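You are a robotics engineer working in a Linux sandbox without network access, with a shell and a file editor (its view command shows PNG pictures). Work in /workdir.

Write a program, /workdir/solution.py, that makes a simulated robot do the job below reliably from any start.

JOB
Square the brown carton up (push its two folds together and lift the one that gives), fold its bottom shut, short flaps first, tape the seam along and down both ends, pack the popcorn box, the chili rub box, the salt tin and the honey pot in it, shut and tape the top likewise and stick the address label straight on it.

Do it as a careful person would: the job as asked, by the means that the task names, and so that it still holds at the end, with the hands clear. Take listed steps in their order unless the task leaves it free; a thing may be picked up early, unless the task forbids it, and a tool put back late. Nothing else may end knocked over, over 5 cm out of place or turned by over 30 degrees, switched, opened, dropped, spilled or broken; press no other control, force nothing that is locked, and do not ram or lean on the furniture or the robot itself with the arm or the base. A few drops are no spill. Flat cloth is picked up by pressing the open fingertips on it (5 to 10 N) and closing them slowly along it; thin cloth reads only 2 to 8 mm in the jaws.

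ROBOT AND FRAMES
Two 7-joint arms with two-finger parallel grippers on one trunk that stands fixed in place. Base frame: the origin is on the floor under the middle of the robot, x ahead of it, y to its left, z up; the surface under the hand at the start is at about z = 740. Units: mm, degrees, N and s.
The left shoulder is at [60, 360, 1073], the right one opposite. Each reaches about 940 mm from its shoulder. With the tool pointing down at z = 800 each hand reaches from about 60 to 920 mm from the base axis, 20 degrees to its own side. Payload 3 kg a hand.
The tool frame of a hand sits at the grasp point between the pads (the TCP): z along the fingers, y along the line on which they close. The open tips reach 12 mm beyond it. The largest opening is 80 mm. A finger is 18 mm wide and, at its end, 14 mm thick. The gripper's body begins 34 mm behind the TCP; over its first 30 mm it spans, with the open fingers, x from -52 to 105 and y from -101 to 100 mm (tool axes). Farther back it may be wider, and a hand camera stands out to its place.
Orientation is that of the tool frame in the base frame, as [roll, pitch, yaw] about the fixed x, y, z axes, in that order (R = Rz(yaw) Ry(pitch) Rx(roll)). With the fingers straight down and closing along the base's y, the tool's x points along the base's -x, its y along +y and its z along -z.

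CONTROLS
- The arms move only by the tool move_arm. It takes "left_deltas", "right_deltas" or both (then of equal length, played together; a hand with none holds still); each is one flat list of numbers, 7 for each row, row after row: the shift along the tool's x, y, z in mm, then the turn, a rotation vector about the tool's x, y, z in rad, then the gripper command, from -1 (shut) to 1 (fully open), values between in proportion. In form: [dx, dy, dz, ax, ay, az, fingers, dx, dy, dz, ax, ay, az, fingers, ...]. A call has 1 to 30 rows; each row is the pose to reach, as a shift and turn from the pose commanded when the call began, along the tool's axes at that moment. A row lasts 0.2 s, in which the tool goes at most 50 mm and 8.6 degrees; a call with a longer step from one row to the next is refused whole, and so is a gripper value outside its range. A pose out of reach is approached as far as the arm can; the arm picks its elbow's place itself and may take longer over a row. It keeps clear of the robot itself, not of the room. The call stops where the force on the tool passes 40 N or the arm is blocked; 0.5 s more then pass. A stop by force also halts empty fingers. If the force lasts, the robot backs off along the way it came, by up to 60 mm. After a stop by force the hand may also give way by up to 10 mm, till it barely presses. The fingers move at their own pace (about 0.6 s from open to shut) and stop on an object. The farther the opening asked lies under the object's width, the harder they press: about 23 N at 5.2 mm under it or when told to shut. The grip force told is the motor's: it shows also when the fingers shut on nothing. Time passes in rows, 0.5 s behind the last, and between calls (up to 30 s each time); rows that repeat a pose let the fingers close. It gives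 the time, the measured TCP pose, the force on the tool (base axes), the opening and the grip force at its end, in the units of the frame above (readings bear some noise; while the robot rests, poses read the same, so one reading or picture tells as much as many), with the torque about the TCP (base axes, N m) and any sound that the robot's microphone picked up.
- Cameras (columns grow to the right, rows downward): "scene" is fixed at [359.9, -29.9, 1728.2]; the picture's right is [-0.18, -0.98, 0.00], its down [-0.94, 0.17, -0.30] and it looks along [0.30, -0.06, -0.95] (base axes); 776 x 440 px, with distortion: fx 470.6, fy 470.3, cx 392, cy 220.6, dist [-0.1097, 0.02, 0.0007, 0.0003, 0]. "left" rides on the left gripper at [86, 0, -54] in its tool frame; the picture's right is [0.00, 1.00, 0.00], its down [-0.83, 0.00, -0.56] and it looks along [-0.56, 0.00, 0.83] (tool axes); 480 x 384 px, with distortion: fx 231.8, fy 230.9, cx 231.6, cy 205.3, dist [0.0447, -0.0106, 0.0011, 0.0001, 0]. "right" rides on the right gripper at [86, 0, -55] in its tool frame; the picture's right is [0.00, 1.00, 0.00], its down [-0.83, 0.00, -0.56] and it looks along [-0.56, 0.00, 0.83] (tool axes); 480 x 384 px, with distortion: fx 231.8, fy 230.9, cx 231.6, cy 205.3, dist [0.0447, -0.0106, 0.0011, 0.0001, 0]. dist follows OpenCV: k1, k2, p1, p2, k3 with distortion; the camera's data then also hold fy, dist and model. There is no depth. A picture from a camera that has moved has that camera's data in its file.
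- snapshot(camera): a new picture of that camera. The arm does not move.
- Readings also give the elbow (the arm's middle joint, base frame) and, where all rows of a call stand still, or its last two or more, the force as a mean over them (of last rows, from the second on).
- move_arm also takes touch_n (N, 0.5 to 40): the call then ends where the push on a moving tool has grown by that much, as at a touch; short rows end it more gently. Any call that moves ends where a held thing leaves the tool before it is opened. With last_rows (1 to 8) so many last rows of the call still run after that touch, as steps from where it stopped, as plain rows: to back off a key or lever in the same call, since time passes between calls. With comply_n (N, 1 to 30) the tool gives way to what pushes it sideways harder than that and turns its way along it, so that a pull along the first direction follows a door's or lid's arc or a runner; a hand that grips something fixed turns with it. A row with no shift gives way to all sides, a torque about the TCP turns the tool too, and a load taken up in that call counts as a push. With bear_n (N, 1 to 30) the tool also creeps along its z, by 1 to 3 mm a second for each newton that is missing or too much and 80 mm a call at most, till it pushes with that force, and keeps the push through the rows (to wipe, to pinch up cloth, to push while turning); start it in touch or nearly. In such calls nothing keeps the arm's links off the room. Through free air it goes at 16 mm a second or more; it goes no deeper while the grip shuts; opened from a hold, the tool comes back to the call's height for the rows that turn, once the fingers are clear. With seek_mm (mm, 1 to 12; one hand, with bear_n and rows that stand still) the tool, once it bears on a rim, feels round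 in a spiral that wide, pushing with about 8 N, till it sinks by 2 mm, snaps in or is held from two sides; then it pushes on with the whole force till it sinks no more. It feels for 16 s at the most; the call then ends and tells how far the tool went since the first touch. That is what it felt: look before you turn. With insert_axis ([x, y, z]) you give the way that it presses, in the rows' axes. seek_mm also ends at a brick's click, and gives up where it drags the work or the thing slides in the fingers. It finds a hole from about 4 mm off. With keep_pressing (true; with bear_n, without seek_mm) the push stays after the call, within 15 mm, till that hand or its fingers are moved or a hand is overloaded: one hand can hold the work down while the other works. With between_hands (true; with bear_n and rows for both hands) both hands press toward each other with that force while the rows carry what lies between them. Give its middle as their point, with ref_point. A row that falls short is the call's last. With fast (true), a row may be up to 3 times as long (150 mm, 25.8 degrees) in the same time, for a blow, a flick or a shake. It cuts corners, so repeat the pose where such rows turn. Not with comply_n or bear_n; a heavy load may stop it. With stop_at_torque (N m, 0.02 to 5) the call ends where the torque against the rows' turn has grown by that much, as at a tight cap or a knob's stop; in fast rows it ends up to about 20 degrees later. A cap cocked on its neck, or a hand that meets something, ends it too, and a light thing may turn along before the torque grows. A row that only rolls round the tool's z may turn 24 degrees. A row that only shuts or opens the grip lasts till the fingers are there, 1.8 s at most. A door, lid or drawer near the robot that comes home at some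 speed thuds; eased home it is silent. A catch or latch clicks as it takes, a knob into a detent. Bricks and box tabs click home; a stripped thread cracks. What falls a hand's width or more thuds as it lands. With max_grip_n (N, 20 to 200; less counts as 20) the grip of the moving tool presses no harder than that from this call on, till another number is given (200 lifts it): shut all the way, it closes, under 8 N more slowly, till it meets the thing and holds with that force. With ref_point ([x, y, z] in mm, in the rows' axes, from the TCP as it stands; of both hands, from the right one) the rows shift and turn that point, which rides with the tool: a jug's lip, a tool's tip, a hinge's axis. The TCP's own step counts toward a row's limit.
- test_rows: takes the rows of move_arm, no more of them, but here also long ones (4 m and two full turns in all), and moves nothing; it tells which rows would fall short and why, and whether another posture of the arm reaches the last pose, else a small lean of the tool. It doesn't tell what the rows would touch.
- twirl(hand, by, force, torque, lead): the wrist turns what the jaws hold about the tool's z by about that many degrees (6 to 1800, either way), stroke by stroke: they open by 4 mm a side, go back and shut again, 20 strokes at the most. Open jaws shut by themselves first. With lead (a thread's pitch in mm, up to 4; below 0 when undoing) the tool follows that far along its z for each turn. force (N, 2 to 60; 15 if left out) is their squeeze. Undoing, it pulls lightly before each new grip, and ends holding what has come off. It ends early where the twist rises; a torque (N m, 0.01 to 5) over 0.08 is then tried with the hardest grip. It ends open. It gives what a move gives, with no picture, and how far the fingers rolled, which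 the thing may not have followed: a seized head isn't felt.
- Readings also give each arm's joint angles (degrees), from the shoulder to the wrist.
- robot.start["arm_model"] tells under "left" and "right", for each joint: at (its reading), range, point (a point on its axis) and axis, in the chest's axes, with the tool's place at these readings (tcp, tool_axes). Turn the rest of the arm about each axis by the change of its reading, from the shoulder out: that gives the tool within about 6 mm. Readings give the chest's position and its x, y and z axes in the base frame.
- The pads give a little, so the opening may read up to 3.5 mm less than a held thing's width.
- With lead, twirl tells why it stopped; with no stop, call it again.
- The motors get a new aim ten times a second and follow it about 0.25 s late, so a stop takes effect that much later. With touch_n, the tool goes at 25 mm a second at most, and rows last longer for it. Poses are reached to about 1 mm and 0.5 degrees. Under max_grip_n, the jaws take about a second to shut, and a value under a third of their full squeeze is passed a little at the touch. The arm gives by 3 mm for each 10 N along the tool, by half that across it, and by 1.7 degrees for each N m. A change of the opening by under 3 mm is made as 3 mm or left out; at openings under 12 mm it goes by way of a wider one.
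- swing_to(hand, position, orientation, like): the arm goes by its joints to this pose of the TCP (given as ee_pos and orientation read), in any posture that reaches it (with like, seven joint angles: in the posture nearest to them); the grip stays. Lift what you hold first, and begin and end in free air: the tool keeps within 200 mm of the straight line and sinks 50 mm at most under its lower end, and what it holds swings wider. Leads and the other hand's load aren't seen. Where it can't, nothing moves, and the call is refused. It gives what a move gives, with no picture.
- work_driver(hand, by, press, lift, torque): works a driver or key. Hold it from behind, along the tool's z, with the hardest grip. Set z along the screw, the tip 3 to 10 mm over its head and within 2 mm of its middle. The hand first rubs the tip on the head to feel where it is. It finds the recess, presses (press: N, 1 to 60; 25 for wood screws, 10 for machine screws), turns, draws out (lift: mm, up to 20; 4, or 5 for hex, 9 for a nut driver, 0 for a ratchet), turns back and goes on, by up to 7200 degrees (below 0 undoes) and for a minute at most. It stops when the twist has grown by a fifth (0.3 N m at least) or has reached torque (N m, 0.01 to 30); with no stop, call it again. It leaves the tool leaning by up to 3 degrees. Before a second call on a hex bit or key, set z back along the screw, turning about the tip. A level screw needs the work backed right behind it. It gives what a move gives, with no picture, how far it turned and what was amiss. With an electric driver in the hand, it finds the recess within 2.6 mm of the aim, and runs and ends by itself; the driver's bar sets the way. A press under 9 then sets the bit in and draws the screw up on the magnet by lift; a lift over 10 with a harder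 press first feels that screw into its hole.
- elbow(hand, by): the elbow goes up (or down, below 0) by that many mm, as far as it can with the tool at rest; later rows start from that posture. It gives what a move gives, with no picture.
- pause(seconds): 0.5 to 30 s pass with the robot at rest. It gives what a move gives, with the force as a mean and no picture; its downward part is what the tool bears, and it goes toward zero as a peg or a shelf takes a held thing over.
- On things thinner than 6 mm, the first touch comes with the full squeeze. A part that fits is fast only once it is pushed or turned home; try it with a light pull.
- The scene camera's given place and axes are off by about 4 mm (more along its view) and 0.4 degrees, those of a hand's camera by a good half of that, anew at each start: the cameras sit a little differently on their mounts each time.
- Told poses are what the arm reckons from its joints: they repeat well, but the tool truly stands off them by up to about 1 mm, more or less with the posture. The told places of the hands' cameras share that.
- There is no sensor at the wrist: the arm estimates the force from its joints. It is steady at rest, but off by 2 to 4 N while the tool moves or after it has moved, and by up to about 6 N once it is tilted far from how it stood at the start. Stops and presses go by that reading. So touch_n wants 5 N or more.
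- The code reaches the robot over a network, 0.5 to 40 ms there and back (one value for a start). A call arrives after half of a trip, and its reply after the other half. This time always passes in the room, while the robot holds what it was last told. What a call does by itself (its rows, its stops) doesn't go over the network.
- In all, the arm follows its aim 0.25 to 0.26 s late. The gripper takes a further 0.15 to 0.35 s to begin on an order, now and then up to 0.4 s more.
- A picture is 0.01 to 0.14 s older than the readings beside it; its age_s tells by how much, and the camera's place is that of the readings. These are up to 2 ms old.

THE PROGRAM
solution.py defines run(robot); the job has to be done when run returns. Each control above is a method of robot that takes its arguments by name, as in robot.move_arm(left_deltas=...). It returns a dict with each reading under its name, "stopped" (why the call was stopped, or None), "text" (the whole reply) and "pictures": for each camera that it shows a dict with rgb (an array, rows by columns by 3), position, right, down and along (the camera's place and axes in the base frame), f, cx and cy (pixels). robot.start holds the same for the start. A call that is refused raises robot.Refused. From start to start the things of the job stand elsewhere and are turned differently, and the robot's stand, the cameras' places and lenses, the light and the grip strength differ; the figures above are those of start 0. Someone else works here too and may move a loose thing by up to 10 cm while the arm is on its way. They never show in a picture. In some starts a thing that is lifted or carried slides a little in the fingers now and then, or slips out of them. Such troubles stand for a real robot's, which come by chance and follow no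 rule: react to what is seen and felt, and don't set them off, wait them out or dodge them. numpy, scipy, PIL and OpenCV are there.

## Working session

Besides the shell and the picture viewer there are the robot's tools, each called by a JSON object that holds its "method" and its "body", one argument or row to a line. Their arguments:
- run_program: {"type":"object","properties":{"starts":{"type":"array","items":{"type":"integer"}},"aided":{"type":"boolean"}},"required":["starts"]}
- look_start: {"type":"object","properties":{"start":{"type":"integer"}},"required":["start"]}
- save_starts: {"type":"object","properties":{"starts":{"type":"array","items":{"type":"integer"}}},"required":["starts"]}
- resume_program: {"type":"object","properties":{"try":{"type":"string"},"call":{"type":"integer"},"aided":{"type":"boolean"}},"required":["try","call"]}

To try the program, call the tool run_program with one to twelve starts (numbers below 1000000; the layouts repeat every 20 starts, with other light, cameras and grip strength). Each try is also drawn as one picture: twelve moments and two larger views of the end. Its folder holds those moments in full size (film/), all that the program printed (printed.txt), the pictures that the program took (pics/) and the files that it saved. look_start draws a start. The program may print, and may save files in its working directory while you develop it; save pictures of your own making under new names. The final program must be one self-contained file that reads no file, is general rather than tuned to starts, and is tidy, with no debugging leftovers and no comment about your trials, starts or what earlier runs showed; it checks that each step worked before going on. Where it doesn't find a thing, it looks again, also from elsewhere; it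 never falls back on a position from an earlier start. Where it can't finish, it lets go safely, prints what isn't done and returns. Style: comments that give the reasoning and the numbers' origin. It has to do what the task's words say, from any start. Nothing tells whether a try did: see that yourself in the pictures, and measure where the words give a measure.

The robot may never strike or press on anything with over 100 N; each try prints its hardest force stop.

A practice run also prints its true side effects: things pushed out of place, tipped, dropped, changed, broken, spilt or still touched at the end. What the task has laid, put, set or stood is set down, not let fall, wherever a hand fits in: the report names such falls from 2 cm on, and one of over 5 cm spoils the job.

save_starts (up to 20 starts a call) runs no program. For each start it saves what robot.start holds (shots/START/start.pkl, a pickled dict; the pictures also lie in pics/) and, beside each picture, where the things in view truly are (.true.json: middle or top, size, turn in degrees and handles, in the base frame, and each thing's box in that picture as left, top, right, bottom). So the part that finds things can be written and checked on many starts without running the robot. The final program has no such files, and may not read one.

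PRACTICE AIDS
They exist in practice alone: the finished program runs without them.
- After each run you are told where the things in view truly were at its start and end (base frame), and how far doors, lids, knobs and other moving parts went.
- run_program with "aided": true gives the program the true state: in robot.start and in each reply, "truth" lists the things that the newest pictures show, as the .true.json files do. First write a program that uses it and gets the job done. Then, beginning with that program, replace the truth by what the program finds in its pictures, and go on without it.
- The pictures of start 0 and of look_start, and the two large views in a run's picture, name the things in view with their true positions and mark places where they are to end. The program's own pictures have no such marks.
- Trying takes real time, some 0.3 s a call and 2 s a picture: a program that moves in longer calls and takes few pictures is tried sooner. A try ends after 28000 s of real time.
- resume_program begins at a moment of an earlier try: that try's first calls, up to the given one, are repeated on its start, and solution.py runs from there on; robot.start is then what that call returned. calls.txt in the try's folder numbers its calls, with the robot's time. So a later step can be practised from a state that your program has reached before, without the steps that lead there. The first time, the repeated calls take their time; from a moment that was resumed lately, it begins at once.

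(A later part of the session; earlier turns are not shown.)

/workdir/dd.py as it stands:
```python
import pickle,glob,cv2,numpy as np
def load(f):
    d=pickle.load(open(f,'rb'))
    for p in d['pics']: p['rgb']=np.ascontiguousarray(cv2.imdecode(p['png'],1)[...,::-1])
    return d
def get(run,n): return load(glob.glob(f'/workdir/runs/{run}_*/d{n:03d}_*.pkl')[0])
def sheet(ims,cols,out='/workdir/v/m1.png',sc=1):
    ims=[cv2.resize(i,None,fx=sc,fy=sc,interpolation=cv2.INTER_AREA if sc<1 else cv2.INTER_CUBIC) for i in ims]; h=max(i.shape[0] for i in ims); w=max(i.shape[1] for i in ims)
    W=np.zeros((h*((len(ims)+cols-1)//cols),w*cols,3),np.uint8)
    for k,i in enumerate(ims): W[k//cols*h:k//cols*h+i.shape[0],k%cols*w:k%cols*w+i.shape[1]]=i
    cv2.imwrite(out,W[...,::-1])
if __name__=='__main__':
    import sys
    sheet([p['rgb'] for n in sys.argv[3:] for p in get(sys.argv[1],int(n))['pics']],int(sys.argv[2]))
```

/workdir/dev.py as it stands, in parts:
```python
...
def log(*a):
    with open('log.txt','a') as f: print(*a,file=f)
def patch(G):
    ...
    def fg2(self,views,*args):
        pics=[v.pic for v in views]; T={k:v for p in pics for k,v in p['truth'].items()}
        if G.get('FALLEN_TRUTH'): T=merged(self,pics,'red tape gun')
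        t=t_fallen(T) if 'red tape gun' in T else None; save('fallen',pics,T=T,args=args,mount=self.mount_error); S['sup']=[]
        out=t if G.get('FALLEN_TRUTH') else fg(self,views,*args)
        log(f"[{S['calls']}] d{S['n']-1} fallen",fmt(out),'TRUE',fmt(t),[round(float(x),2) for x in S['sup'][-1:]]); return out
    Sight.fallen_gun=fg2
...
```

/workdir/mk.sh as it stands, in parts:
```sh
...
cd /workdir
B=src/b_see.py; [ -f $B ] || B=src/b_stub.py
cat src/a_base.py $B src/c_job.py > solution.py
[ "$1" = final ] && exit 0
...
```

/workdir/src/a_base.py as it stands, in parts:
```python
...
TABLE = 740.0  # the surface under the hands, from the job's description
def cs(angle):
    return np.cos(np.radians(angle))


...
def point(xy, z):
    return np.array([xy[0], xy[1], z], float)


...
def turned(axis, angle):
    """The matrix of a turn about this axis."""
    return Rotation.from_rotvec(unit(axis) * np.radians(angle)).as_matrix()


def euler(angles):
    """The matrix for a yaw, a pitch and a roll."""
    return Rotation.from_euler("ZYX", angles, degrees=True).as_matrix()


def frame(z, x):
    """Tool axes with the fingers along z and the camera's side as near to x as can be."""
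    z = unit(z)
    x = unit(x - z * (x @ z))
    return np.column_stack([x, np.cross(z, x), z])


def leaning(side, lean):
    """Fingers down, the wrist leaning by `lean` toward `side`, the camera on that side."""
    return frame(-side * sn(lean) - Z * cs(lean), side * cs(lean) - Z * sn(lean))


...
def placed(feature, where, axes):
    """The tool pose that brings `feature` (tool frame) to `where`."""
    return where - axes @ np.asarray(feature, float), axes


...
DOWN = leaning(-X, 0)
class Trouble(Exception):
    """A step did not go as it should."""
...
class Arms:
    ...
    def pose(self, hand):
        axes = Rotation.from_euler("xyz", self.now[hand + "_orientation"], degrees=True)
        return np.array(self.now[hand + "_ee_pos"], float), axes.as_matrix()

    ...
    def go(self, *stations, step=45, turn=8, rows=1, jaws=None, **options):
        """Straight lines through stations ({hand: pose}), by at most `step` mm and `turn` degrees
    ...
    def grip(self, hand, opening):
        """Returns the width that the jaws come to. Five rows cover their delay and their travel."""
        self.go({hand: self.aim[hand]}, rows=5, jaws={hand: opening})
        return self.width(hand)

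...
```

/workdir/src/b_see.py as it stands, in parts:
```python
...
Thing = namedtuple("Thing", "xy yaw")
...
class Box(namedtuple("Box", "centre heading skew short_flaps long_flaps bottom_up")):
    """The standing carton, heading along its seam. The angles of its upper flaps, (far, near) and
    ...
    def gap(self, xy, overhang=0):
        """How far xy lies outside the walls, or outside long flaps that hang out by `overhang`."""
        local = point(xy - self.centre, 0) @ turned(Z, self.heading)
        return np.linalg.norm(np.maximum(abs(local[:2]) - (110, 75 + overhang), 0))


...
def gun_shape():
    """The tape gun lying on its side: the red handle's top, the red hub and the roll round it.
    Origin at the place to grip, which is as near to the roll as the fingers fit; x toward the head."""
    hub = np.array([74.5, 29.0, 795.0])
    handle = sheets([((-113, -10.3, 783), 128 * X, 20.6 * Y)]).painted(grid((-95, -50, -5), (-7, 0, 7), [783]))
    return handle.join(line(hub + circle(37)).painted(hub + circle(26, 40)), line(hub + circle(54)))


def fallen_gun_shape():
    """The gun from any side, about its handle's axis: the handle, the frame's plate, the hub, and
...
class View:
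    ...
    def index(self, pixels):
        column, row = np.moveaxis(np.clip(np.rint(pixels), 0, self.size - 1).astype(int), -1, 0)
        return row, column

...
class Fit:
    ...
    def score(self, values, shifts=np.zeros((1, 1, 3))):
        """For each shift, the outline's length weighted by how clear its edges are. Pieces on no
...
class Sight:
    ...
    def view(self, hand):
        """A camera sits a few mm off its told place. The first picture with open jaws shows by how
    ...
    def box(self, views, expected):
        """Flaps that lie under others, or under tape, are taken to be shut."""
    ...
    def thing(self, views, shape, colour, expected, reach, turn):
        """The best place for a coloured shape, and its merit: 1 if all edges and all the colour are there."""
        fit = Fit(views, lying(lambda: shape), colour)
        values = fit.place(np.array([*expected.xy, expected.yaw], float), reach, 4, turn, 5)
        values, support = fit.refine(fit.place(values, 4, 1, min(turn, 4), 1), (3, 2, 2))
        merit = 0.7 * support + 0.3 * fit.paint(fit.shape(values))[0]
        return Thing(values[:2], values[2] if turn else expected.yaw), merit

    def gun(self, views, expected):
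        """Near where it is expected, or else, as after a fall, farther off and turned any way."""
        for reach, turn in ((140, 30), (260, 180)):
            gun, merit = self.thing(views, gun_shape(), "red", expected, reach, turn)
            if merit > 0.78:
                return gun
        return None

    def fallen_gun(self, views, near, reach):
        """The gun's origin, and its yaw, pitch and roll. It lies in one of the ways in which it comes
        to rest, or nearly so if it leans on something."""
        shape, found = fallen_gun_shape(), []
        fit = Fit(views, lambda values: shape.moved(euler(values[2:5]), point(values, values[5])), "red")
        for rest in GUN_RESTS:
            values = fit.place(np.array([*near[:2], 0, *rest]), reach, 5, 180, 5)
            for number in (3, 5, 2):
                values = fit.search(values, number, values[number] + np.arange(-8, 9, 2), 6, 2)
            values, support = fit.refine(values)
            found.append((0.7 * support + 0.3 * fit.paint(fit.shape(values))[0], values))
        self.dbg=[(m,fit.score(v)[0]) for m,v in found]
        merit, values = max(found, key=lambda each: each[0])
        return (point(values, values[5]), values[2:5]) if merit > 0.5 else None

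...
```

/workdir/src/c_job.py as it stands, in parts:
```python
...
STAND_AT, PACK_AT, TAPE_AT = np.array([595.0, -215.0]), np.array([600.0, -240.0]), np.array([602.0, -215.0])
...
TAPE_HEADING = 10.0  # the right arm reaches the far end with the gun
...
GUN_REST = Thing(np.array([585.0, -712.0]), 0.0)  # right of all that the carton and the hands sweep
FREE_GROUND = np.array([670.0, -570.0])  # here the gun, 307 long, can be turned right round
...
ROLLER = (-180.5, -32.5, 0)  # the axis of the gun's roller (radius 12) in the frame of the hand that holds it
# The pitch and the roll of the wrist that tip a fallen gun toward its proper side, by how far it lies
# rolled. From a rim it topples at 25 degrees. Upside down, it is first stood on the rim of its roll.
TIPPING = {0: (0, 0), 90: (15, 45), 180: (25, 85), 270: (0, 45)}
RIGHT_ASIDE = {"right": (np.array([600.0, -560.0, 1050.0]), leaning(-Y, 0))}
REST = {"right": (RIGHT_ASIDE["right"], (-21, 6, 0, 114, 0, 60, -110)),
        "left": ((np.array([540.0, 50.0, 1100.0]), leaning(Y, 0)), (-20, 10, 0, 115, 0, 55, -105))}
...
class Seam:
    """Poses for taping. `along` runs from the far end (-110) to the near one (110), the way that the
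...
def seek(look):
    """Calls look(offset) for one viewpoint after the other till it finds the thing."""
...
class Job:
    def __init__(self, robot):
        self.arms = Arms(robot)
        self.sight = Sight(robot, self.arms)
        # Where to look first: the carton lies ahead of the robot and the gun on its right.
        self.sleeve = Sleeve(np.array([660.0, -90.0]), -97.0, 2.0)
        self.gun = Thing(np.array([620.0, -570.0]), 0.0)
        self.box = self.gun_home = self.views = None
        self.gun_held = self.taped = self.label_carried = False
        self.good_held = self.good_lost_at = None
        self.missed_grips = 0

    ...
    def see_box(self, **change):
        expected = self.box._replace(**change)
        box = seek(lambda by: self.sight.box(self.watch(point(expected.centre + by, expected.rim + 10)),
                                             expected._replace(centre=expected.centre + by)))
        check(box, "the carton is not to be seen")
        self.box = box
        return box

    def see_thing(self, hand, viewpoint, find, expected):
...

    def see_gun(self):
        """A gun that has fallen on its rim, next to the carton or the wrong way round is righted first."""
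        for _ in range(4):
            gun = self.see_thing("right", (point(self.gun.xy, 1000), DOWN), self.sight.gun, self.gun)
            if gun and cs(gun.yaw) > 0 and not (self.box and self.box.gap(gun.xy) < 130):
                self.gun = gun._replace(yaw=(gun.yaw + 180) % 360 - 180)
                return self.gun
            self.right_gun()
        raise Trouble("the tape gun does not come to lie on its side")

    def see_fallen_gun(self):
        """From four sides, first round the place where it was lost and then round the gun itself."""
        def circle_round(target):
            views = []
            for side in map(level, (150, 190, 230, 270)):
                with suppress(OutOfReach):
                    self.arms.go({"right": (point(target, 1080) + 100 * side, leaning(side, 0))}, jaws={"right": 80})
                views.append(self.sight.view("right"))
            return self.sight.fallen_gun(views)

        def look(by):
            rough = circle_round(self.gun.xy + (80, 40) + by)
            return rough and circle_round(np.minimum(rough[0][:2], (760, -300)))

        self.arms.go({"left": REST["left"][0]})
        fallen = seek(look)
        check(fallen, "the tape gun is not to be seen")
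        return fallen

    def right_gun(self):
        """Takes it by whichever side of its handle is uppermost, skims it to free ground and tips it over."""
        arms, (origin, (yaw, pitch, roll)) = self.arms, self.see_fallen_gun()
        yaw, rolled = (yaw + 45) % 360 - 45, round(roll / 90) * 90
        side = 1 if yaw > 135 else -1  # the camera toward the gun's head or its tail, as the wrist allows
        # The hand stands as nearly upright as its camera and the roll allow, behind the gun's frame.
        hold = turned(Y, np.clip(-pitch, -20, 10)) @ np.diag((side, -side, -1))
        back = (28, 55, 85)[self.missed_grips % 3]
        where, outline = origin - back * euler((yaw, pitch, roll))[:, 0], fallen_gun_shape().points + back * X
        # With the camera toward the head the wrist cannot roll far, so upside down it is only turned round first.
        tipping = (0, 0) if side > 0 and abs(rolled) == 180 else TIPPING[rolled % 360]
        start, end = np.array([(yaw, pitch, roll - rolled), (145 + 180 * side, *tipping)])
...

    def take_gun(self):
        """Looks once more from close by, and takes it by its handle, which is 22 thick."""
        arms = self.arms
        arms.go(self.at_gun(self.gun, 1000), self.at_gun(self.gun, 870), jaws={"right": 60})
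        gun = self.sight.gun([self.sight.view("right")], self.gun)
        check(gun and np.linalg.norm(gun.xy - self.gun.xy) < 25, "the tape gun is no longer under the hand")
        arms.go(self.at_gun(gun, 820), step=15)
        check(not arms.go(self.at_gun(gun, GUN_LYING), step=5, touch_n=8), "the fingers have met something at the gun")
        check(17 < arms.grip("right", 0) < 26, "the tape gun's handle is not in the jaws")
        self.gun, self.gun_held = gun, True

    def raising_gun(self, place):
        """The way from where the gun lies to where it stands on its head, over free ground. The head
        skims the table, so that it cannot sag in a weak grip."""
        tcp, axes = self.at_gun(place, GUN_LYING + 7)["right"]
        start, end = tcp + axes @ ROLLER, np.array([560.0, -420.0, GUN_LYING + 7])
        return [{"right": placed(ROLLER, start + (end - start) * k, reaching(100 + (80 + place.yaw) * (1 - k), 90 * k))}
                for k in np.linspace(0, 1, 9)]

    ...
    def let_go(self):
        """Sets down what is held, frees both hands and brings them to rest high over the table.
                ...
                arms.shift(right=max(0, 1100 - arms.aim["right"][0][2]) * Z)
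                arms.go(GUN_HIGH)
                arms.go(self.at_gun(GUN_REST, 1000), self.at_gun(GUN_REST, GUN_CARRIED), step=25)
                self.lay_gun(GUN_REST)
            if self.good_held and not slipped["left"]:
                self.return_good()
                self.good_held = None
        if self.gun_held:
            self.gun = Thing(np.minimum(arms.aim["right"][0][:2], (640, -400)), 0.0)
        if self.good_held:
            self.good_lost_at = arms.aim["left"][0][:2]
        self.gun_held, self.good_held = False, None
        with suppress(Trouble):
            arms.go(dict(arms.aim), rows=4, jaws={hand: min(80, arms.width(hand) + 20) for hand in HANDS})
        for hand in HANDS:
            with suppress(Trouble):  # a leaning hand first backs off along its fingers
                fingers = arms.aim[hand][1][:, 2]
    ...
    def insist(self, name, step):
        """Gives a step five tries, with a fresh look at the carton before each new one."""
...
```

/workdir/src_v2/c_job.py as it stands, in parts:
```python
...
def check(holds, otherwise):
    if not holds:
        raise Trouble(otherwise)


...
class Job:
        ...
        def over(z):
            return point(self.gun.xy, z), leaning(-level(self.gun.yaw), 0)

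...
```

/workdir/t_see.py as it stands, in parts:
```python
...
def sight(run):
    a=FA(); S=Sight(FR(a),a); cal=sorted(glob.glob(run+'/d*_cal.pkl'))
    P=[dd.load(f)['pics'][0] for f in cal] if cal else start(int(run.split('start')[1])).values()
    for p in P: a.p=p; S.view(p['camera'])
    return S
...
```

```bash
cd /workdir; export OMP_NUM_THREADS=1; python - <<'E'
p='src/b_see.py'; s=open(p).read()
s=s.replace("def fallen_gun(self, views, near, reach):","def fallen_gun(self, views, near, least):").replace("np.array([*near[:2], 0, *rest]), reach, 5, 180, 5)","np.array([*near, 0, *rest]), 260, 5, 180, 5)")
s=s.replace("        self.dbg=[(m,fit.score(v)[0]) for m,v in found]\n","").replace("if merit > 0.5 else None","if merit > least else None")
old=s[s.index("    def gun(self, views, expected):"):s.index("    def fallen_gun(")]
s=s.replace(old,'''    def gun(self, views, expected):
        gun, merit = self.thing(views, gun_shape(), "red", expected, 140, 30)
        return gun if merit > 0.78 else None

''')
open(p,'w').write(s)
p='src/c_job.py'; s=open(p).read()
old=s[s.index("    def see_gun(self):"):s.index("    def take_gun(self):")]
new='''    def see_gun(self):
        """A gun that has fallen off its side, next to the carton or the wrong way round is righted first."""
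        gun = None if self.gun_lost else self.see_thing("right", (point(self.gun.xy, 1000), DOWN), self.sight.gun,
                                                        self.gun)
        for _ in range(5):
            if gun:
                self.gun, self.gun_lost = gun, False
                return gun
            origin, (yaw, pitch, roll) = self.see_fallen_gun()
            yaw = (yaw + 45) % 360 - 45
            if abs(roll) < 15 and cs(yaw) > 0.2 and not (self.box and self.box.gap(origin[:2]) < 130):
                gun = Thing(origin[:2], (yaw + 180) % 360 - 180)
            else:
                self.right_gun(origin, yaw, pitch, roll)
        raise Trouble("the tape gun does not come to lie on its side")

    def see_fallen_gun(self):
        """From four sides: first round where it is thought to be, then round where it seems to be."""
        def look(by):
            found = (self.gun.xy + by,)
            for least in (0.5, 0.75):
                target, views = np.minimum(found[0][:2], (760, -300)), []  # the hand reaches no farther
                for side in map(level, (150, 190, 230, 270)):
                    with suppress(OutOfReach):
                        self.arms.go({"right": (point(target, 1080) + 100 * side, leaning(side, 0))}, jaws={"right": 80})
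                    views.append(self.sight.view("right"))
                found = self.sight.fallen_gun(views, target, least)
                if not found:
                    break
            return found

        self.arms.go({"left": REST["left"][0]})
        fallen = seek(look)
        check(fallen, "the tape gun is not to be seen")
        return fallen

    def right_gun(self, origin, yaw, pitch, roll):
        """Takes it by whichever side of its handle is uppermost, skims it to free ground and tips it over."""
        arms, rolled = self.arms, round(roll / 90) * 90
        side = 1 if yaw > 135 else -1  # the camera toward the gun's head or its tail, as the wrist allows
        # The hand stands as nearly upright as its camera and the roll allow, behind the gun's frame.
        hold = turned(Y, np.clip(-pitch, -20, 10)) @ np.diag((side, -side, -1))
        back = (24, 50, 80)[self.missed_grips % 3]
        where, outline = origin - back * euler((yaw, pitch, roll))[:, 0], fallen_gun_shape().points + back * X
        # From the rim it topples once it leans by 25 degrees. Upside down it is first stood on its
        # rim; the wrist rolls that far only with the camera toward the tail, else it is just turned round.
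        tipping = (0, 45) if rolled == -90 else (25, 85) if rolled and side < 0 else (0, 0)
        start, end = np.array([(yaw, pitch, roll - rolled), (145 + 180 * side, *tipping)])

        def hand(where, angles, off=0):
            return {"right": placed((0, 0, off), where, euler(angles) @ hold)}

        def skimming(k, up):
            angles = start + (end - start) * k
            return hand(point(FREE_GROUND, TABLE + up - min(outline @ euler(angles + (0, 0, rolled))[2])), angles)

        self.missed_grips += 1
        arms.go(hand(where + (-40, -60, 130), start, 50), hand(where, start, 50), jaws={"right": 60}, step=30)
        arms.go(hand(where, start), step=5, touch_n=8)
        check(np.linalg.norm(arms.aim["right"][0] - where) < 8, "the fingers have met something at the gun")
        check(17 < arms.grip("right", 0) < 36, "the tape gun's handle is not in the jaws")
        self.gun, self.gun_lost, self.missed_grips = Thing(FREE_GROUND, 0.0), True, 0
        arms.go(hand(where + 20 * Z, start), hand(point(FREE_GROUND, where[2] + 20), start), step=15)
        arms.go(*[skimming(k, 18) for k in np.linspace(0, 1, 9)], step=15)
        arms.go(skimming(1, -5), step=3, touch_n=8)
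        arms.grip("right", 60)
        arms.go(hand(arms.aim["right"][0], end, 70), step=10)
        arms.go(hand(point(arms.aim["right"][0], 1000), end), {"right": (point(FREE_GROUND, 1000), DOWN)})

'''
s=s.replace(old,new)
a=s.index("# The pitch and the roll of the wrist that tip"); b=s.index("RIGHT_ASIDE = {"); s=s[:a]+s[b:]
s=s.replace("self.gun_held = self.taped = self.label_carried = False","self.gun_held = self.gun_lost = self.taped = self.label_carried = False")
s=s.replace('''            self.gun = Thing(np.minimum(arms.aim["right"][0][:2], (640, -400)), 0.0)''','''            self.gun, self.gun_lost = Thing(arms.aim["right"][0][:2], 0.0), True''')
open(p,'w').write(s)
p='dev.py'; s=open(p).read()
s=s.replace("[round(float(x),2) for x in S['sup'][-1:]]","[round(float(x),2) for x in S['sup']]")
open(p,'w').write(s)
E
cat > x8.py <<'E'
def drop(j,rng,k):
    import dev
    a=j.arms; j.take_gun(); seam=Seam(j.box); P=j.raising_gun(j.gun); dev.log('drop',round(k,2))
    if k<=1: a.go(*P[:1+int(round(8*k))])
    else:
        a.go(*P); p0,R=a.aim['right']; Q=[seam.gun(-146,-47,6,125)['right'],seam.gun(-143,-47,-4)['right']]
        if k>2: a.go({'right':Q[0]}); p0,k=Q[0][0],k-1; Q=Q[1:]
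        a.go({'right':(p0+(Q[0][0]-p0)*(k-1),Q[0][1])})
    a.go({'right':a.aim['right']},rows=6,jaws={'right':50})
    a.now['text']+='(right hand): the held thing left'; j.let_go()
def experiment(robot):
    import dev
    j=Job(robot); a=j.arms; seed=int(a.pose('right')[0][0]*10); rng=np.random.default_rng(seed)
    j.box=Box(TAPE_AT,TAPE_HEADING,0.,(90,90),(48,48),True); j.gun_home=GUN_REST
    j.gun_held=True; a.now['text']+='(right hand): the held thing left'; j.let_go(); j.see_box()
    K=rng.permutation([0.4,0.6,0.8,1.0,1.5,2.0,2.6])
    for n in range(8):
        if not j.insist('gun',partial(j.move_gun,GUN_REST)): break
        dev.log('OK',n)
        if n<7:
            j.see_box()
            try: drop(j,rng,K[n])
            except Trouble: j.let_go()
E
./mk.sh dev x8.py; cat > lg8.sh <<'E'
grep -E "^drop|fallen|right_gun|^OK|EXC|LET GO [A-Z][a-z]*[(O]| box " runs/$1*/log.txt -h | sed -E 's/ ERR.* s\[/ s[/; s/right hand out of reach, approached as far as the arm can//' | cut -c1-150
E
```

```text
(no output)
```

{"method": "resume_program", "body": {
  "try": "077_start41",
  "call": 113,
  "aided": true
}}

```text
start 41: the program ran to its end; ended at 551 s after 168 calls; force stops 0; side effects: none; picture: runs/083_start41/film.png
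truly, at the start (base frame, mm): brown carton middle [680.0, -177.0, 742.0], turned -110.0 degrees; popcorn box middle [706.0, 23.0, 771.0], turned -94.0 degrees; brown carton inside top [636.0, -161.0, 818.0], turned -110.0 degrees; chili rub box middle [714.0, 129.0, 768.0], turned -94.0 degrees; salt tin middle [802.0, 19.0, 772.0], turned -94.0 degrees; honey pot middle [809.0, 119.0, 775.0], turned -94.0 degrees; address label middle [532.0, 60.0, 815.0], turned -76.0 degrees; brown carton back bottom flap middle [543.0, -287.0, 751.0], turned to 0.0 degrees (shut 90.0, open 0.0); brown carton back wall middle [628.0, -318.0, 751.0], turned to 178.0 degrees (shut 90.0, open 0.0); label feeder middle [557.0, 66.0, 777.0], turned -76.0 degrees; brown carton right bottom flap middle [534.0, -321.0, 744.0], turned to -0.0 degrees (shut 90.0, open 0.0); brown carton right wall middle [616.0, -351.0, 744.0], turned to 2.0 degrees (shut 90.0, open 0.0); brown carton back top flap middle [714.0, -349.0, 751.0], turned to 0.0 degrees (shut 90.0, open 0.0); brown carton front bottom flap middle [594.0, -146.0, 742.0], turned to 0.0 degrees (shut 90.0, open 0.0); brown carton right top flap middle [699.0, -381.0, 744.0], turned to -0.0 degrees (shut 90.0, open 0.0); brown carton left bottom flap middle [610.0, -114.0, 748.0], turned to 0.0 degrees (shut 90.0, open 0.0)
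truly, at the end (base frame, mm): brown carton middle [593.0, -141.0, 869.0], turned -170.0 degrees; salt tin middle [802.0, 19.0, 772.0], turned -94.0 degrees; address label middle [532.0, 60.0, 815.0], turned -76.0 degrees; brown carton front bottom flap middle [598.0, -171.0, 945.0], turned to 53.3 degrees (shut 90.0, open 0.0); brown carton back bottom flap middle [612.0, -262.0, 945.0], turned to 53.3 degrees (shut 90.0, open 0.0); label feeder middle [557.0, 66.0, 777.0], turned -76.0 degrees; brown carton back wall middle [618.0, -293.0, 869.0], turned to 90.8 degrees (shut 90.0, open 0.0); brown carton right bottom flap middle [533.0, -230.0, 920.0], turned to 87.8 degrees (shut 90.0, open 0.0); brown carton left bottom flap middle [678.0, -203.0, 914.0], turned to 96.9 degrees (shut 90.0, open 0.0); brown carton right wall middle [495.0, -237.0, 869.0], turned to 89.2 degrees (shut 90.0, open 0.0); brown carton front top flap middle [593.0, -142.0, 778.0], turned to 1.2 degrees (shut 90.0, open 0.0); brown carton left wall middle [715.0, -197.0, 869.0], turned to 89.2 degrees (shut 90.0, open 0.0); brown carton back top flap middle [618.0, -292.0, 778.0], turned to 0.6 degrees (shut 90.0, open 0.0); gift board middle [758.0, 73.0, 746.0], turned -94.0 degrees; brown carton right top flap middle [495.0, -236.0, 782.0], turned to -0.0 degrees (shut 90.0, open 0.0); sachet middle [638.0, -870.0, 751.0], turned -90.0 degrees
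truly, parts that move: brown carton back bottom flap turns from 90 (shut) to 0 (open) degrees: 0 at the start, 0 to 90.3 on the way, 53.3 at the end; brown carton back wall turns from 90 (shut) to 0 (open) degrees: 178 at the start, 90.8 to 178 on the way, 90.8 at the end; brown carton right bottom flap turns from 90 (shut) to 0 (open) degrees: -0 at the start, -0 to 90 on the way, 87.8 at the end; brown carton right wall turns from 90 (shut) to 0 (open) degrees: 2 at the start, 2 to 89.2 on the way, 89.2 at the end; brown carton back top flap turns from 90 (shut) to 0 (open) degrees: 0 at the start, 0 to 1.7 on the way, 0.6 at the end; brown carton front bottom flap turns from 90 (shut) to 0 (open) degrees: 0 at the start, 0 to 90.3 on the way, 53.3 at the end; brown carton right top flap turns from 90 (shut) to 0 (open) degrees: -0 at the start, -0 to -0 on the way, -0 at the end; brown carton left bottom flap turns from 90 (shut) to 0 (open) degrees: 0 at the start, 0 to 96.9 on the way, 96.9 at the end
Trouble as I gun: a pose is out of reach
Trouble as I gun: a pose is out of reach
Trouble as I gun: a pose is out of reach
Trouble as I gun: a pose is out of reach
Trouble as I gun: a pose is out of reach
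```

{"method": "resume_program", "body": {
  "try": "077_start71",
  "call": 113,
  "aided": true
}}

```text
start 71: the program ran to its end; ended at 1152 s after 468 calls; force stops 0; side effects: none; picture: runs/084_start71/film.png
truly, at the start (base frame, mm): brown carton middle [634.0, -166.0, 742.0], turned -80.0 degrees; popcorn box middle [698.0, 50.0, 771.0], turned -99.0 degrees; brown carton inside top [587.0, -174.0, 818.0], turned -80.0 degrees; chili rub box middle [715.0, 155.0, 768.0], turned -99.0 degrees; salt tin middle [793.0, 38.0, 772.0], turned -99.0 degrees; honey pot middle [809.0, 136.0, 775.0], turned -99.0 degrees; address label middle [511.0, 47.0, 815.0], turned -93.0 degrees; brown carton back bottom flap middle [569.0, -329.0, 751.0], turned to 0.0 degrees (shut 90.0, open 0.0); brown carton right bottom flap middle [578.0, -363.0, 744.0], turned to -0.0 degrees (shut 90.0, open 0.0); brown carton back wall middle [659.0, -313.0, 751.0], turned to 178.0 degrees (shut 90.0, open 0.0); brown carton right wall middle [665.0, -348.0, 744.0], turned to 2.0 degrees (shut 90.0, open 0.0); brown carton front bottom flap middle [544.0, -181.0, 742.0], turned to 0.0 degrees (shut 90.0, open 0.0); brown carton back top flap middle [749.0, -298.0, 751.0], turned to 0.0 degrees (shut 90.0, open 0.0); brown carton left bottom flap middle [541.0, -146.0, 748.0], turned to 0.0 degrees (shut 90.0, open 0.0); brown carton left wall middle [628.0, -131.0, 748.0], turned to 2.0 degrees (shut 90.0, open 0.0); label feeder middle [537.0, 45.0, 777.0], turned -93.0 degrees
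truly, at the end (base frame, mm): brown carton middle [589.0, -138.0, 869.0], turned -170.0 degrees; popcorn box middle [698.0, 50.0, 771.0], turned -99.0 degrees; chili rub box middle [715.0, 155.0, 768.0], turned -99.0 degrees; salt tin middle [793.0, 38.0, 772.0], turned -99.0 degrees; honey pot middle [809.0, 136.0, 775.0], turned -99.0 degrees; address label middle [511.0, 47.0, 815.0], turned -93.0 degrees; brown carton front bottom flap middle [594.0, -168.0, 945.0], turned to 53.2 degrees (shut 90.0, open 0.0); brown carton back bottom flap middle [607.0, -260.0, 945.0], turned to 53.3 degrees (shut 90.0, open 0.0); label feeder middle [537.0, 45.0, 777.0], turned -93.0 degrees; brown carton back wall middle [612.0, -290.0, 869.0], turned to 91.1 degrees (shut 90.0, open 0.0); brown carton right bottom flap middle [528.0, -227.0, 915.0], turned to 95.5 degrees (shut 90.0, open 0.0); brown carton left bottom flap middle [673.0, -201.0, 920.0], turned to 87.9 degrees (shut 90.0, open 0.0); brown carton right wall middle [490.0, -233.0, 869.0], turned to 88.9 degrees (shut 90.0, open 0.0); brown carton front top flap middle [589.0, -139.0, 778.0], turned to 1.0 degrees (shut 90.0, open 0.0); brown carton left wall middle [711.0, -195.0, 869.0], turned to 88.9 degrees (shut 90.0, open 0.0); brown carton back top flap middle [612.0, -289.0, 778.0], turned to 0.9 degrees (shut 90.0, open 0.0)
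truly, parts that move: brown carton back bottom flap turns from 90 (shut) to 0 (open) degrees: 0 at the start, 0 to 90.3 on the way, 53.3 at the end; brown carton right bottom flap turns from 90 (shut) to 0 (open) degrees: -0 at the start, -0 to 95.5 on the way, 95.5 at the end; brown carton back wall turns from 90 (shut) to 0 (open) degrees: 178 at the start, 91 to 178 on the way, 91.1 at the end; brown carton right wall turns from 90 (shut) to 0 (open) degrees: 2 at the start, 2 to 89 on the way, 88.9 at the end; brown carton front bottom flap turns from 90 (shut) to 0 (open) degrees: 0 at the start, 0 to 90.3 on the way, 53.2 at the end; brown carton back top flap turns from 90 (shut) to 0 (open) degrees: 0 at the start, 0 to 1.3 on the way, 0.9 at the end; brown carton left bottom flap turns from 90 (shut) to 0 (open) degrees: 0 at the start, 0 to 90 on the way, 87.9 at the end; brown carton left wall turns from 90 (shut) to 0 (open) degrees: 2 at the start, 2 to 89 on the way, 88.9 at the end
Trouble as I gun: the tape gun is not to be seen
Trouble as I gun: the tape gun is not to be seen
Trouble as I gun: the tape gun is not to be seen
Trouble as I gun: the tape gun is not to be seen
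Trouble as I gun: the tape gun is not to be seen
```

```bash
cd /workdir; ls runs | tail -2; bash lg8.sh 083; echo; bash lg8.sh 084
```

```text
083_start41
084_start71
[11] d2 box  ((605.1,-218.7),10.4,-1.2,(90,90),(52.2,52.5),True) s[0.92]
[20] d3 fallen ((886.3,-139.4,766.2),(-102.6,-3.7,176.9)) TRUE None [0.47, 0.64, 0.5, 0.41]
[28] d4 fallen None TRUE None [0.47, 0.62, 0.53, 0.41]
[36] d5 fallen ((886.5,-149.3,766),(-99.9,0.4,179.5)) TRUE None [0.46, 0.77, 0.5, 0.41]
[44] d6 fallen ((886.9,-148.9,765.4),(-99.9,0.4,179.5)) TRUE None [0.47, 0.78, 0.46, 0.4]
   [45] right_gun:859 STOP  [': row 9 (row 9: the arm is stretched; short by 19.0 mm and 1.0 degrees)'] 
LET GO OutOfReach('a pose is out of reach')
[56] d7 box  ((604.9,-218.6),10.6,-1.4,(90,90),(52.4,52.3),True) s[0.92]
[65] d8 fallen ((886.2,-141.3,767.6),(-102.5,-3.6,176.7)) TRUE None [0.48, 0.62, 0.44, 0.43]
[73] d9 fallen ((887.1,-148.9,765.4),(-99.9,0.5,179.7)) TRUE None [0.48, 0.77, 0.52, 0.4]
   [74] right_gun:859 STOP  [': row 9 (row 9: the arm is stretched; short by 11.0 mm and 0.0 degrees)'] 
LET GO OutOfReach('a pose is out of reach')
[85] d10 box  ((604.8,-218.5),10.5,-1.2,(90,90),(52.2,52.3),True) s[0.94]
[94] d11 fallen ((883.5,-142.1,770.4),(-103.9,-4.6,177.1)) TRUE None [0.48, 0.56, 0.5, 0.41]
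[102] d12 fallen ((886.5,-148.9,765.4),(-100,0.5,179.1)) TRUE None [0.46, 0.78, 0.47, 0.37]
   [103] right_gun:859 STOP  [': row 9 (row 9: the arm is stretched; short by 11.0 mm and 0.0 degrees)'] 
LET GO OutOfReach('a pose is out of reach')
[114] d13 box  ((604.8,-218.6),10.6,-1.5,(90,90),(52.5,52.5),True) s[0.94]
[123] d14 fallen ((886.8,-148.8,765.6),(-99.9,0.5,179.3)) TRUE None [0.48, 0.78, 0.46, 0.43]
[131] d15 fallen ((887,-148.7,765.4),(-99.9,0.4,179.5)) TRUE None [0.48, 0.8, 0.48, 0.41]
   [132] right_gun:859 STOP  [': row 9 (row 9: the arm is stretched; short by 19.0 mm and 1.0 degrees)'] 
LET GO OutOfReach('a pose is out of reach')
[143] d16 box  ((604.9,-218.3),10.6,-1.2,(90,90),(52.4,52.4),True) s[0.93]
[152] d17 fallen ((886.3,-141.1,767.1),(-102.5,-3.4,176.1)) TRUE None [0.49, 0.6, 0.47, 0.41]
[160] d18 fallen ((886.6,-149,765.3),(-99.9,0.5,179.3)) TRUE None [0.5, 0.78, 0.46, 0.43]
   [161] right_gun:859 STOP  [': row 9 (row 9: the arm is stretched; short by 11.0 mm and 0.0 degrees)'] 
LET GO OutOfReach('a pose is out of reach')

[11] d2 box  ((601.2,-212.7),9.7,-1.3,(90,90),(51.4,51.2),True) s[0.96]
[20] d3 fallen ((960.5,-59.2,794.6),(-135.4,-20.9,-90.2)) TRUE None [0.4, 0.49, 0.72, 0.49]
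[28] d4 fallen None TRUE None [0.4, 0.51, 0.72, 0.47]
[36] d5 fallen ((958,-57.3,794.8),(-133.7,-20.7,-89.9)) TRUE None [0.47, 0.52, 0.71, 0.45]
[44] d6 fallen None TRUE None [0.45, 0.5, 0.71, 0.46]
[52] d7 fallen ((957.9,-57.4,793.9),(-134.1,-20.9,-89.7)) TRUE None [0.42, 0.49, 0.74, 0.43]
[60] d8 fallen None TRUE None [0.42, 0.48, 0.69, 0.46]
[68] d9 fallen ((958.4,-58.2,794.7),(-134.6,-20.8,-90.4)) TRUE None [0.42, 0.48, 0.7, 0.41]
[76] d10 fallen None TRUE None [0.36, 0.49, 0.72, 0.5]
[84] d11 fallen ((958.6,-58.1,793.1),(-134.4,-20.7,-90.3)) TRUE None [0.38, 0.47, 0.68, 0.43]
[92] d12 fallen None TRUE None [0.43, 0.54, 0.71, 0.45]
LET GO Trouble('the tape gun is not to be seen')
[103] d13 box  ((601.1,-212.7),9.8,-1.4,(90,90),(51.4,51.6),True) s[0.95]
[112] d14 fallen ((958.2,-59.7,795.5),(-134.3,-20.8,-90.1)) TRUE None [0.43, 0.43, 0.72, 0.39]
[120] d15 fallen None TRUE None [0.41, 0.46, 0.72, 0.38]
[128] d16 fallen ((958.9,-58.8,794.4),(-134.5,-20.8,-90)) TRUE None [0.48, 0.52, 0.71, 0.49]
[136] d17 fallen None TRUE None [0.42, 0.49, 0.75, 0.46]
[144] d18 fallen ((957.9,-59.2,795),(-134.4,-20.9,-89.8)) TRUE None [0.46, 0.54, 0.74, 0.45]
[152] d19 fallen None TRUE None [0.44, 0.49, 0.73, 0.48]
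[160] d20 fallen ((959.2,-58.5,794.2),(-134.6,-21,-90.2)) TRUE None [0.41, 0.49, 0.72, 0.37]
[168] d21 fallen None TRUE None [0.42, 0.51, 0.74, 0.43]
[176] d22 fallen ((959.8,-58.2,794.9),(-134.5,-20.5,-90.2)) TRUE None [0.43, 0.5, 0.69, 0.43]
[184] d23 fallen None TRUE None [0.44, 0.51, 0.72, 0.5]
LET GO Trouble('the tape gun is not to be seen')
[195] d24 box  ((601.4,-212.8),9.7,-1.4,(90,90),(51.3,51.5),True) s[0.94]
[204] d25 fallen ((959.4,-59.1,793.5),(-134.8,-20.9,-90.2)) TRUE None [0.45, 0.52, 0.71, 0.46]
[212] d26 fallen None TRUE None [0.45, 0.49, 0.73, 0.45]
[220] d27 fallen ((961.8,-58.9,792.9),(-135.4,-20.3,-90.4)) TRUE None [0.41, 0.57, 0.69, 0.42]
[228] d28 fallen None TRUE None [0.38, 0.51, 0.71, 0.44]
[236] d29 fallen ((957.1,-56.8,793.8),(-133.6,-21.1,-89.6)) TRUE None [0.44, 0.56, 0.77, 0.43]
[244] d30 fallen None TRUE None [0.44, 0.47, 0.74, 0.42]
[252] d31 fallen ((957,-57.2,795.5),(-133.8,-20.6,-90)) TRUE None [0.4, 0.54, 0.7, 0.46]
[260] d32 fallen None TRUE None [0.42, 0.51, 0.73, 0.48]
[268] d33 fallen ((957.3,-56.6,795.4),(-133.2,-20.5,-89.7)) TRUE None [0.42, 0.54, 0.72, 0.47]
[276] d34 fallen None TRUE None [0.44, 0.48, 0.72, 0.49]
LET GO Trouble('the tape gun is not to be seen')
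[288] d35 box  ((601.3,-212.8),9.7,-1.4,(90,90),(51.4,51.9),True) s[0.97]
[297] d36 fallen ((960.3,-58.8,793.8),(-134.8,-20.6,-90.2)) TRUE None [0.47, 0.49, 0.73, 0.45]
[305] d37 fallen None TRUE None [0.44, 0.5, 0.7, 0.49]
[313] d38 fallen ((959.1,-56.9,793.3),(-134.2,-20.6,-90.1)) TRUE None [0.39, 0.5, 0.69, 0.47]
[321] d39 fallen None TRUE None [0.41, 0.5, 0.7, 0.39]
[329] d40 fallen ((957.4,-57,794.1),(-133.7,-21.1,-89.8)) TRUE None [0.44, 0.5, 0.75, 0.39]
[337] d41 fallen None TRUE None [0.44, 0.54, 0.72, 0.43]
[345] d42 fallen ((958.8,-57.8,795.2),(-134.4,-20.6,-90.2)) TRUE None [0.42, 0.48, 0.69, 0.41]
[353] d43 fallen None TRUE None [0.41, 0.48, 0.7, 0.44]
[361] d44 fallen ((960.3,-57.5,793.9),(-134.4,-20.4,-90.3)) TRUE None [0.41, 0.5, 0.69, 0.43]
[369] d45 fallen None TRUE None [0.44, 0.48, 0.76, 0.49]
LET GO Trouble('the tape gun is not to be seen')
[380] d46 box  ((601.2,-212.5),9.8,-1.2,(90,90),(51.3,51.6),True) s[0.97]
[389] d47 fallen ((960.1,-59,794),(-135,-20.5,-90.5)) TRUE None [0.41, 0.53, 0.7, 0.45]
[397] d48 fallen None TRUE None [0.42, 0.53, 0.7, 0.48]
[405] d49 fallen ((958.8,-59.9,796.2),(-134.7,-20.6,-90.3)) TRUE None [0.44, 0.51, 0.72, 0.44]
[413] d50 fallen None TRUE None [0.43, 0.49, 0.73, 0.43]
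[421] d51 fallen ((959.2,-56.8,793.3),(-134.2,-20.8,-90.1)) TRUE None [0.43, 0.47, 0.72, 0.44]
[429] d52 fallen None TRUE None [0.43, 0.5, 0.73, 0.43]
[437] d53 fallen ((959.1,-58.1,794),(-134.5,-20.7,-90.1)) TRUE None [0.42, 0.47, 0.69, 0.41]
[445] d54 fallen None TRUE None [0.43, 0.47, 0.71, 0.43]
[453] d55 fallen ((961,-59.2,793),(-135.2,-20.4,-90.4)) TRUE None [0.38, 0.48, 0.68, 0.46]
[461] d56 fallen None TRUE None [0.42, 0.47, 0.75, 0.44]
LET GO Trouble('the tape gun is not to be seen')
```

```bash
cd /workdir; export OMP_NUM_THREADS=1; head -8 runs/083_start41/log.txt | cut -c1-220; sed -n 110,126p runs/083_start41/calls.txt | tr '\n' ';'; echo; head -12 runs/083_start41/calls.txt| tr '\n' ';'; echo; head -12 runs/080_start41/calls.txt | tr '\n' ';'; echo; grep -n -B3 -A6 "held thing" runs/077_start41/log.txt | cut -c1-200 | head -30; ls runs/083_start41/film; python - <<'E'
import dd,glob
ims=[]
for f in ('runs/083_start41/d006_fallen.pkl','runs/084_start71/d004_fallen.pkl'):
    d=dd.load(f); ims+=[p['rgb'] for p in d['pics']]
dd.sheet(ims,4,'/tmp/m.png',0.8)
E
```

```text
LET GO None
    . [1] let_go:1465 L (0.6,2.2,22.7) R (1.2,3.1,-0.1) 78.7 41.9 thud
   mount left (-4.2,3,4.2)
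   mount right (-0.6,-3,1.3)
[11] d2 box  ((605.1,-218.7),10.4,-1.2,(90,90),(52.2,52.5),True) ERR (-0.2,-1.9,0.4,-0.4,-6.9,2.2,-1.1,-0.8) s[0.92]
      q (29,23,10,67,5,83,-52) (-34,-4,29,101,14,84,-96) aimerr ['(0.4,-0.2,-0.3)', '(-0.1,-0.6,0.1)']
[20] d3 fallen ((886.3,-139.4,766.2),(-102.6,-3.7,176.9)) TRUE None [0.47, 0.64, 0.5, 0.41]
[28] d4 fallen None TRUE None [0.47, 0.62, 0.53, 0.41]
110 223.9 s move_arm;111 228.8 s move_arm;112 228.8 s snapshot;113 231.7 s move_arm;114 233.4 s move_arm;115 234.1 s move_arm;116 235.1 s move_arm;117 236.5 s move_arm;118 237.3 s move_arm;119 242.4 s swing_to;120 246.1 s swing_to;121 248.0 s move_arm;122 249.6 s swing_to;123 249.6 s snapshot;124 249.8 s snapshot;125 252.4 s move_arm;126 256.1 s move_arm;
1 1.9 s move_arm;2 2.0 s snapshot;3 4.0 s move_arm;4 4.0 s snapshot;5 5.5 s move_arm;6 8.3 s move_arm;7 10.4 s move_arm;8 11.7 s move_arm;9 13.0 s move_arm;10 14.4 s move_arm;11 15.7 s move_arm;12 17.6 s move_arm;
1 1.9 s move_arm;2 2.0 s snapshot;3 4.0 s move_arm;4 4.0 s snapshot;5 5.5 s move_arm;6 8.3 s move_arm;7 10.4 s move_arm;8 11.7 s move_arm;9 13.0 s move_arm;10 14.4 s move_arm;11 15.7 s move_arm;12 17.6 s move_arm;
30-   grip right 22.1 27.2
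31-    . [111] stick_tape:1058 L (1.3,1.2,22.4) R (0.3,2.5,-2.9) 78.7 21.9 
32-   sag 0.0
33:   [113] stick_tape:1061 STOP row 8 (right hand): the held thing left the tool  thud
34:LET GO Trouble('stopped in row 8 (right hand): the held thing left the tool; the commanded pose is now the measured one')
35-[124] d15 box  ((606.4,-220.9),10.9,-1.2,(90,90),(52.2,52.3),True) ERR (0.2,-2.3,-0.1,-0.1,-6.9,2.1,-1.1,-0.6) s[0.9]
36-      q (29,25,10,65,5,83,-52) (-32,-3,27,100,13,84,-96) aimerr ['(0.4,-0.2,0.3)', '(-0.3,0.2,0.1)']
37-[126] d16 gun  None ERR ((773.3,-273.7),-156) s[0.41, 0.46]
38-[128] d17 gun  None ERR ((773.3,-273.7),-156) s[0.39, 0.45]
39-[130] d18 gun  None ERR ((773.3,-273.7),-156) s[0.51, 0.49]
40-[132] d19 gun  None ERR ((773.3,-273.7),-156) s[0.4, 0.46]
00_229s.png
01_242s.png
02_274s.png
03_292s.png
04_310s.png
05_347s.png
06_366s.png
07_419s.png
08_441s.png
09_472s.png
10_525s.png
11_551s.png
```

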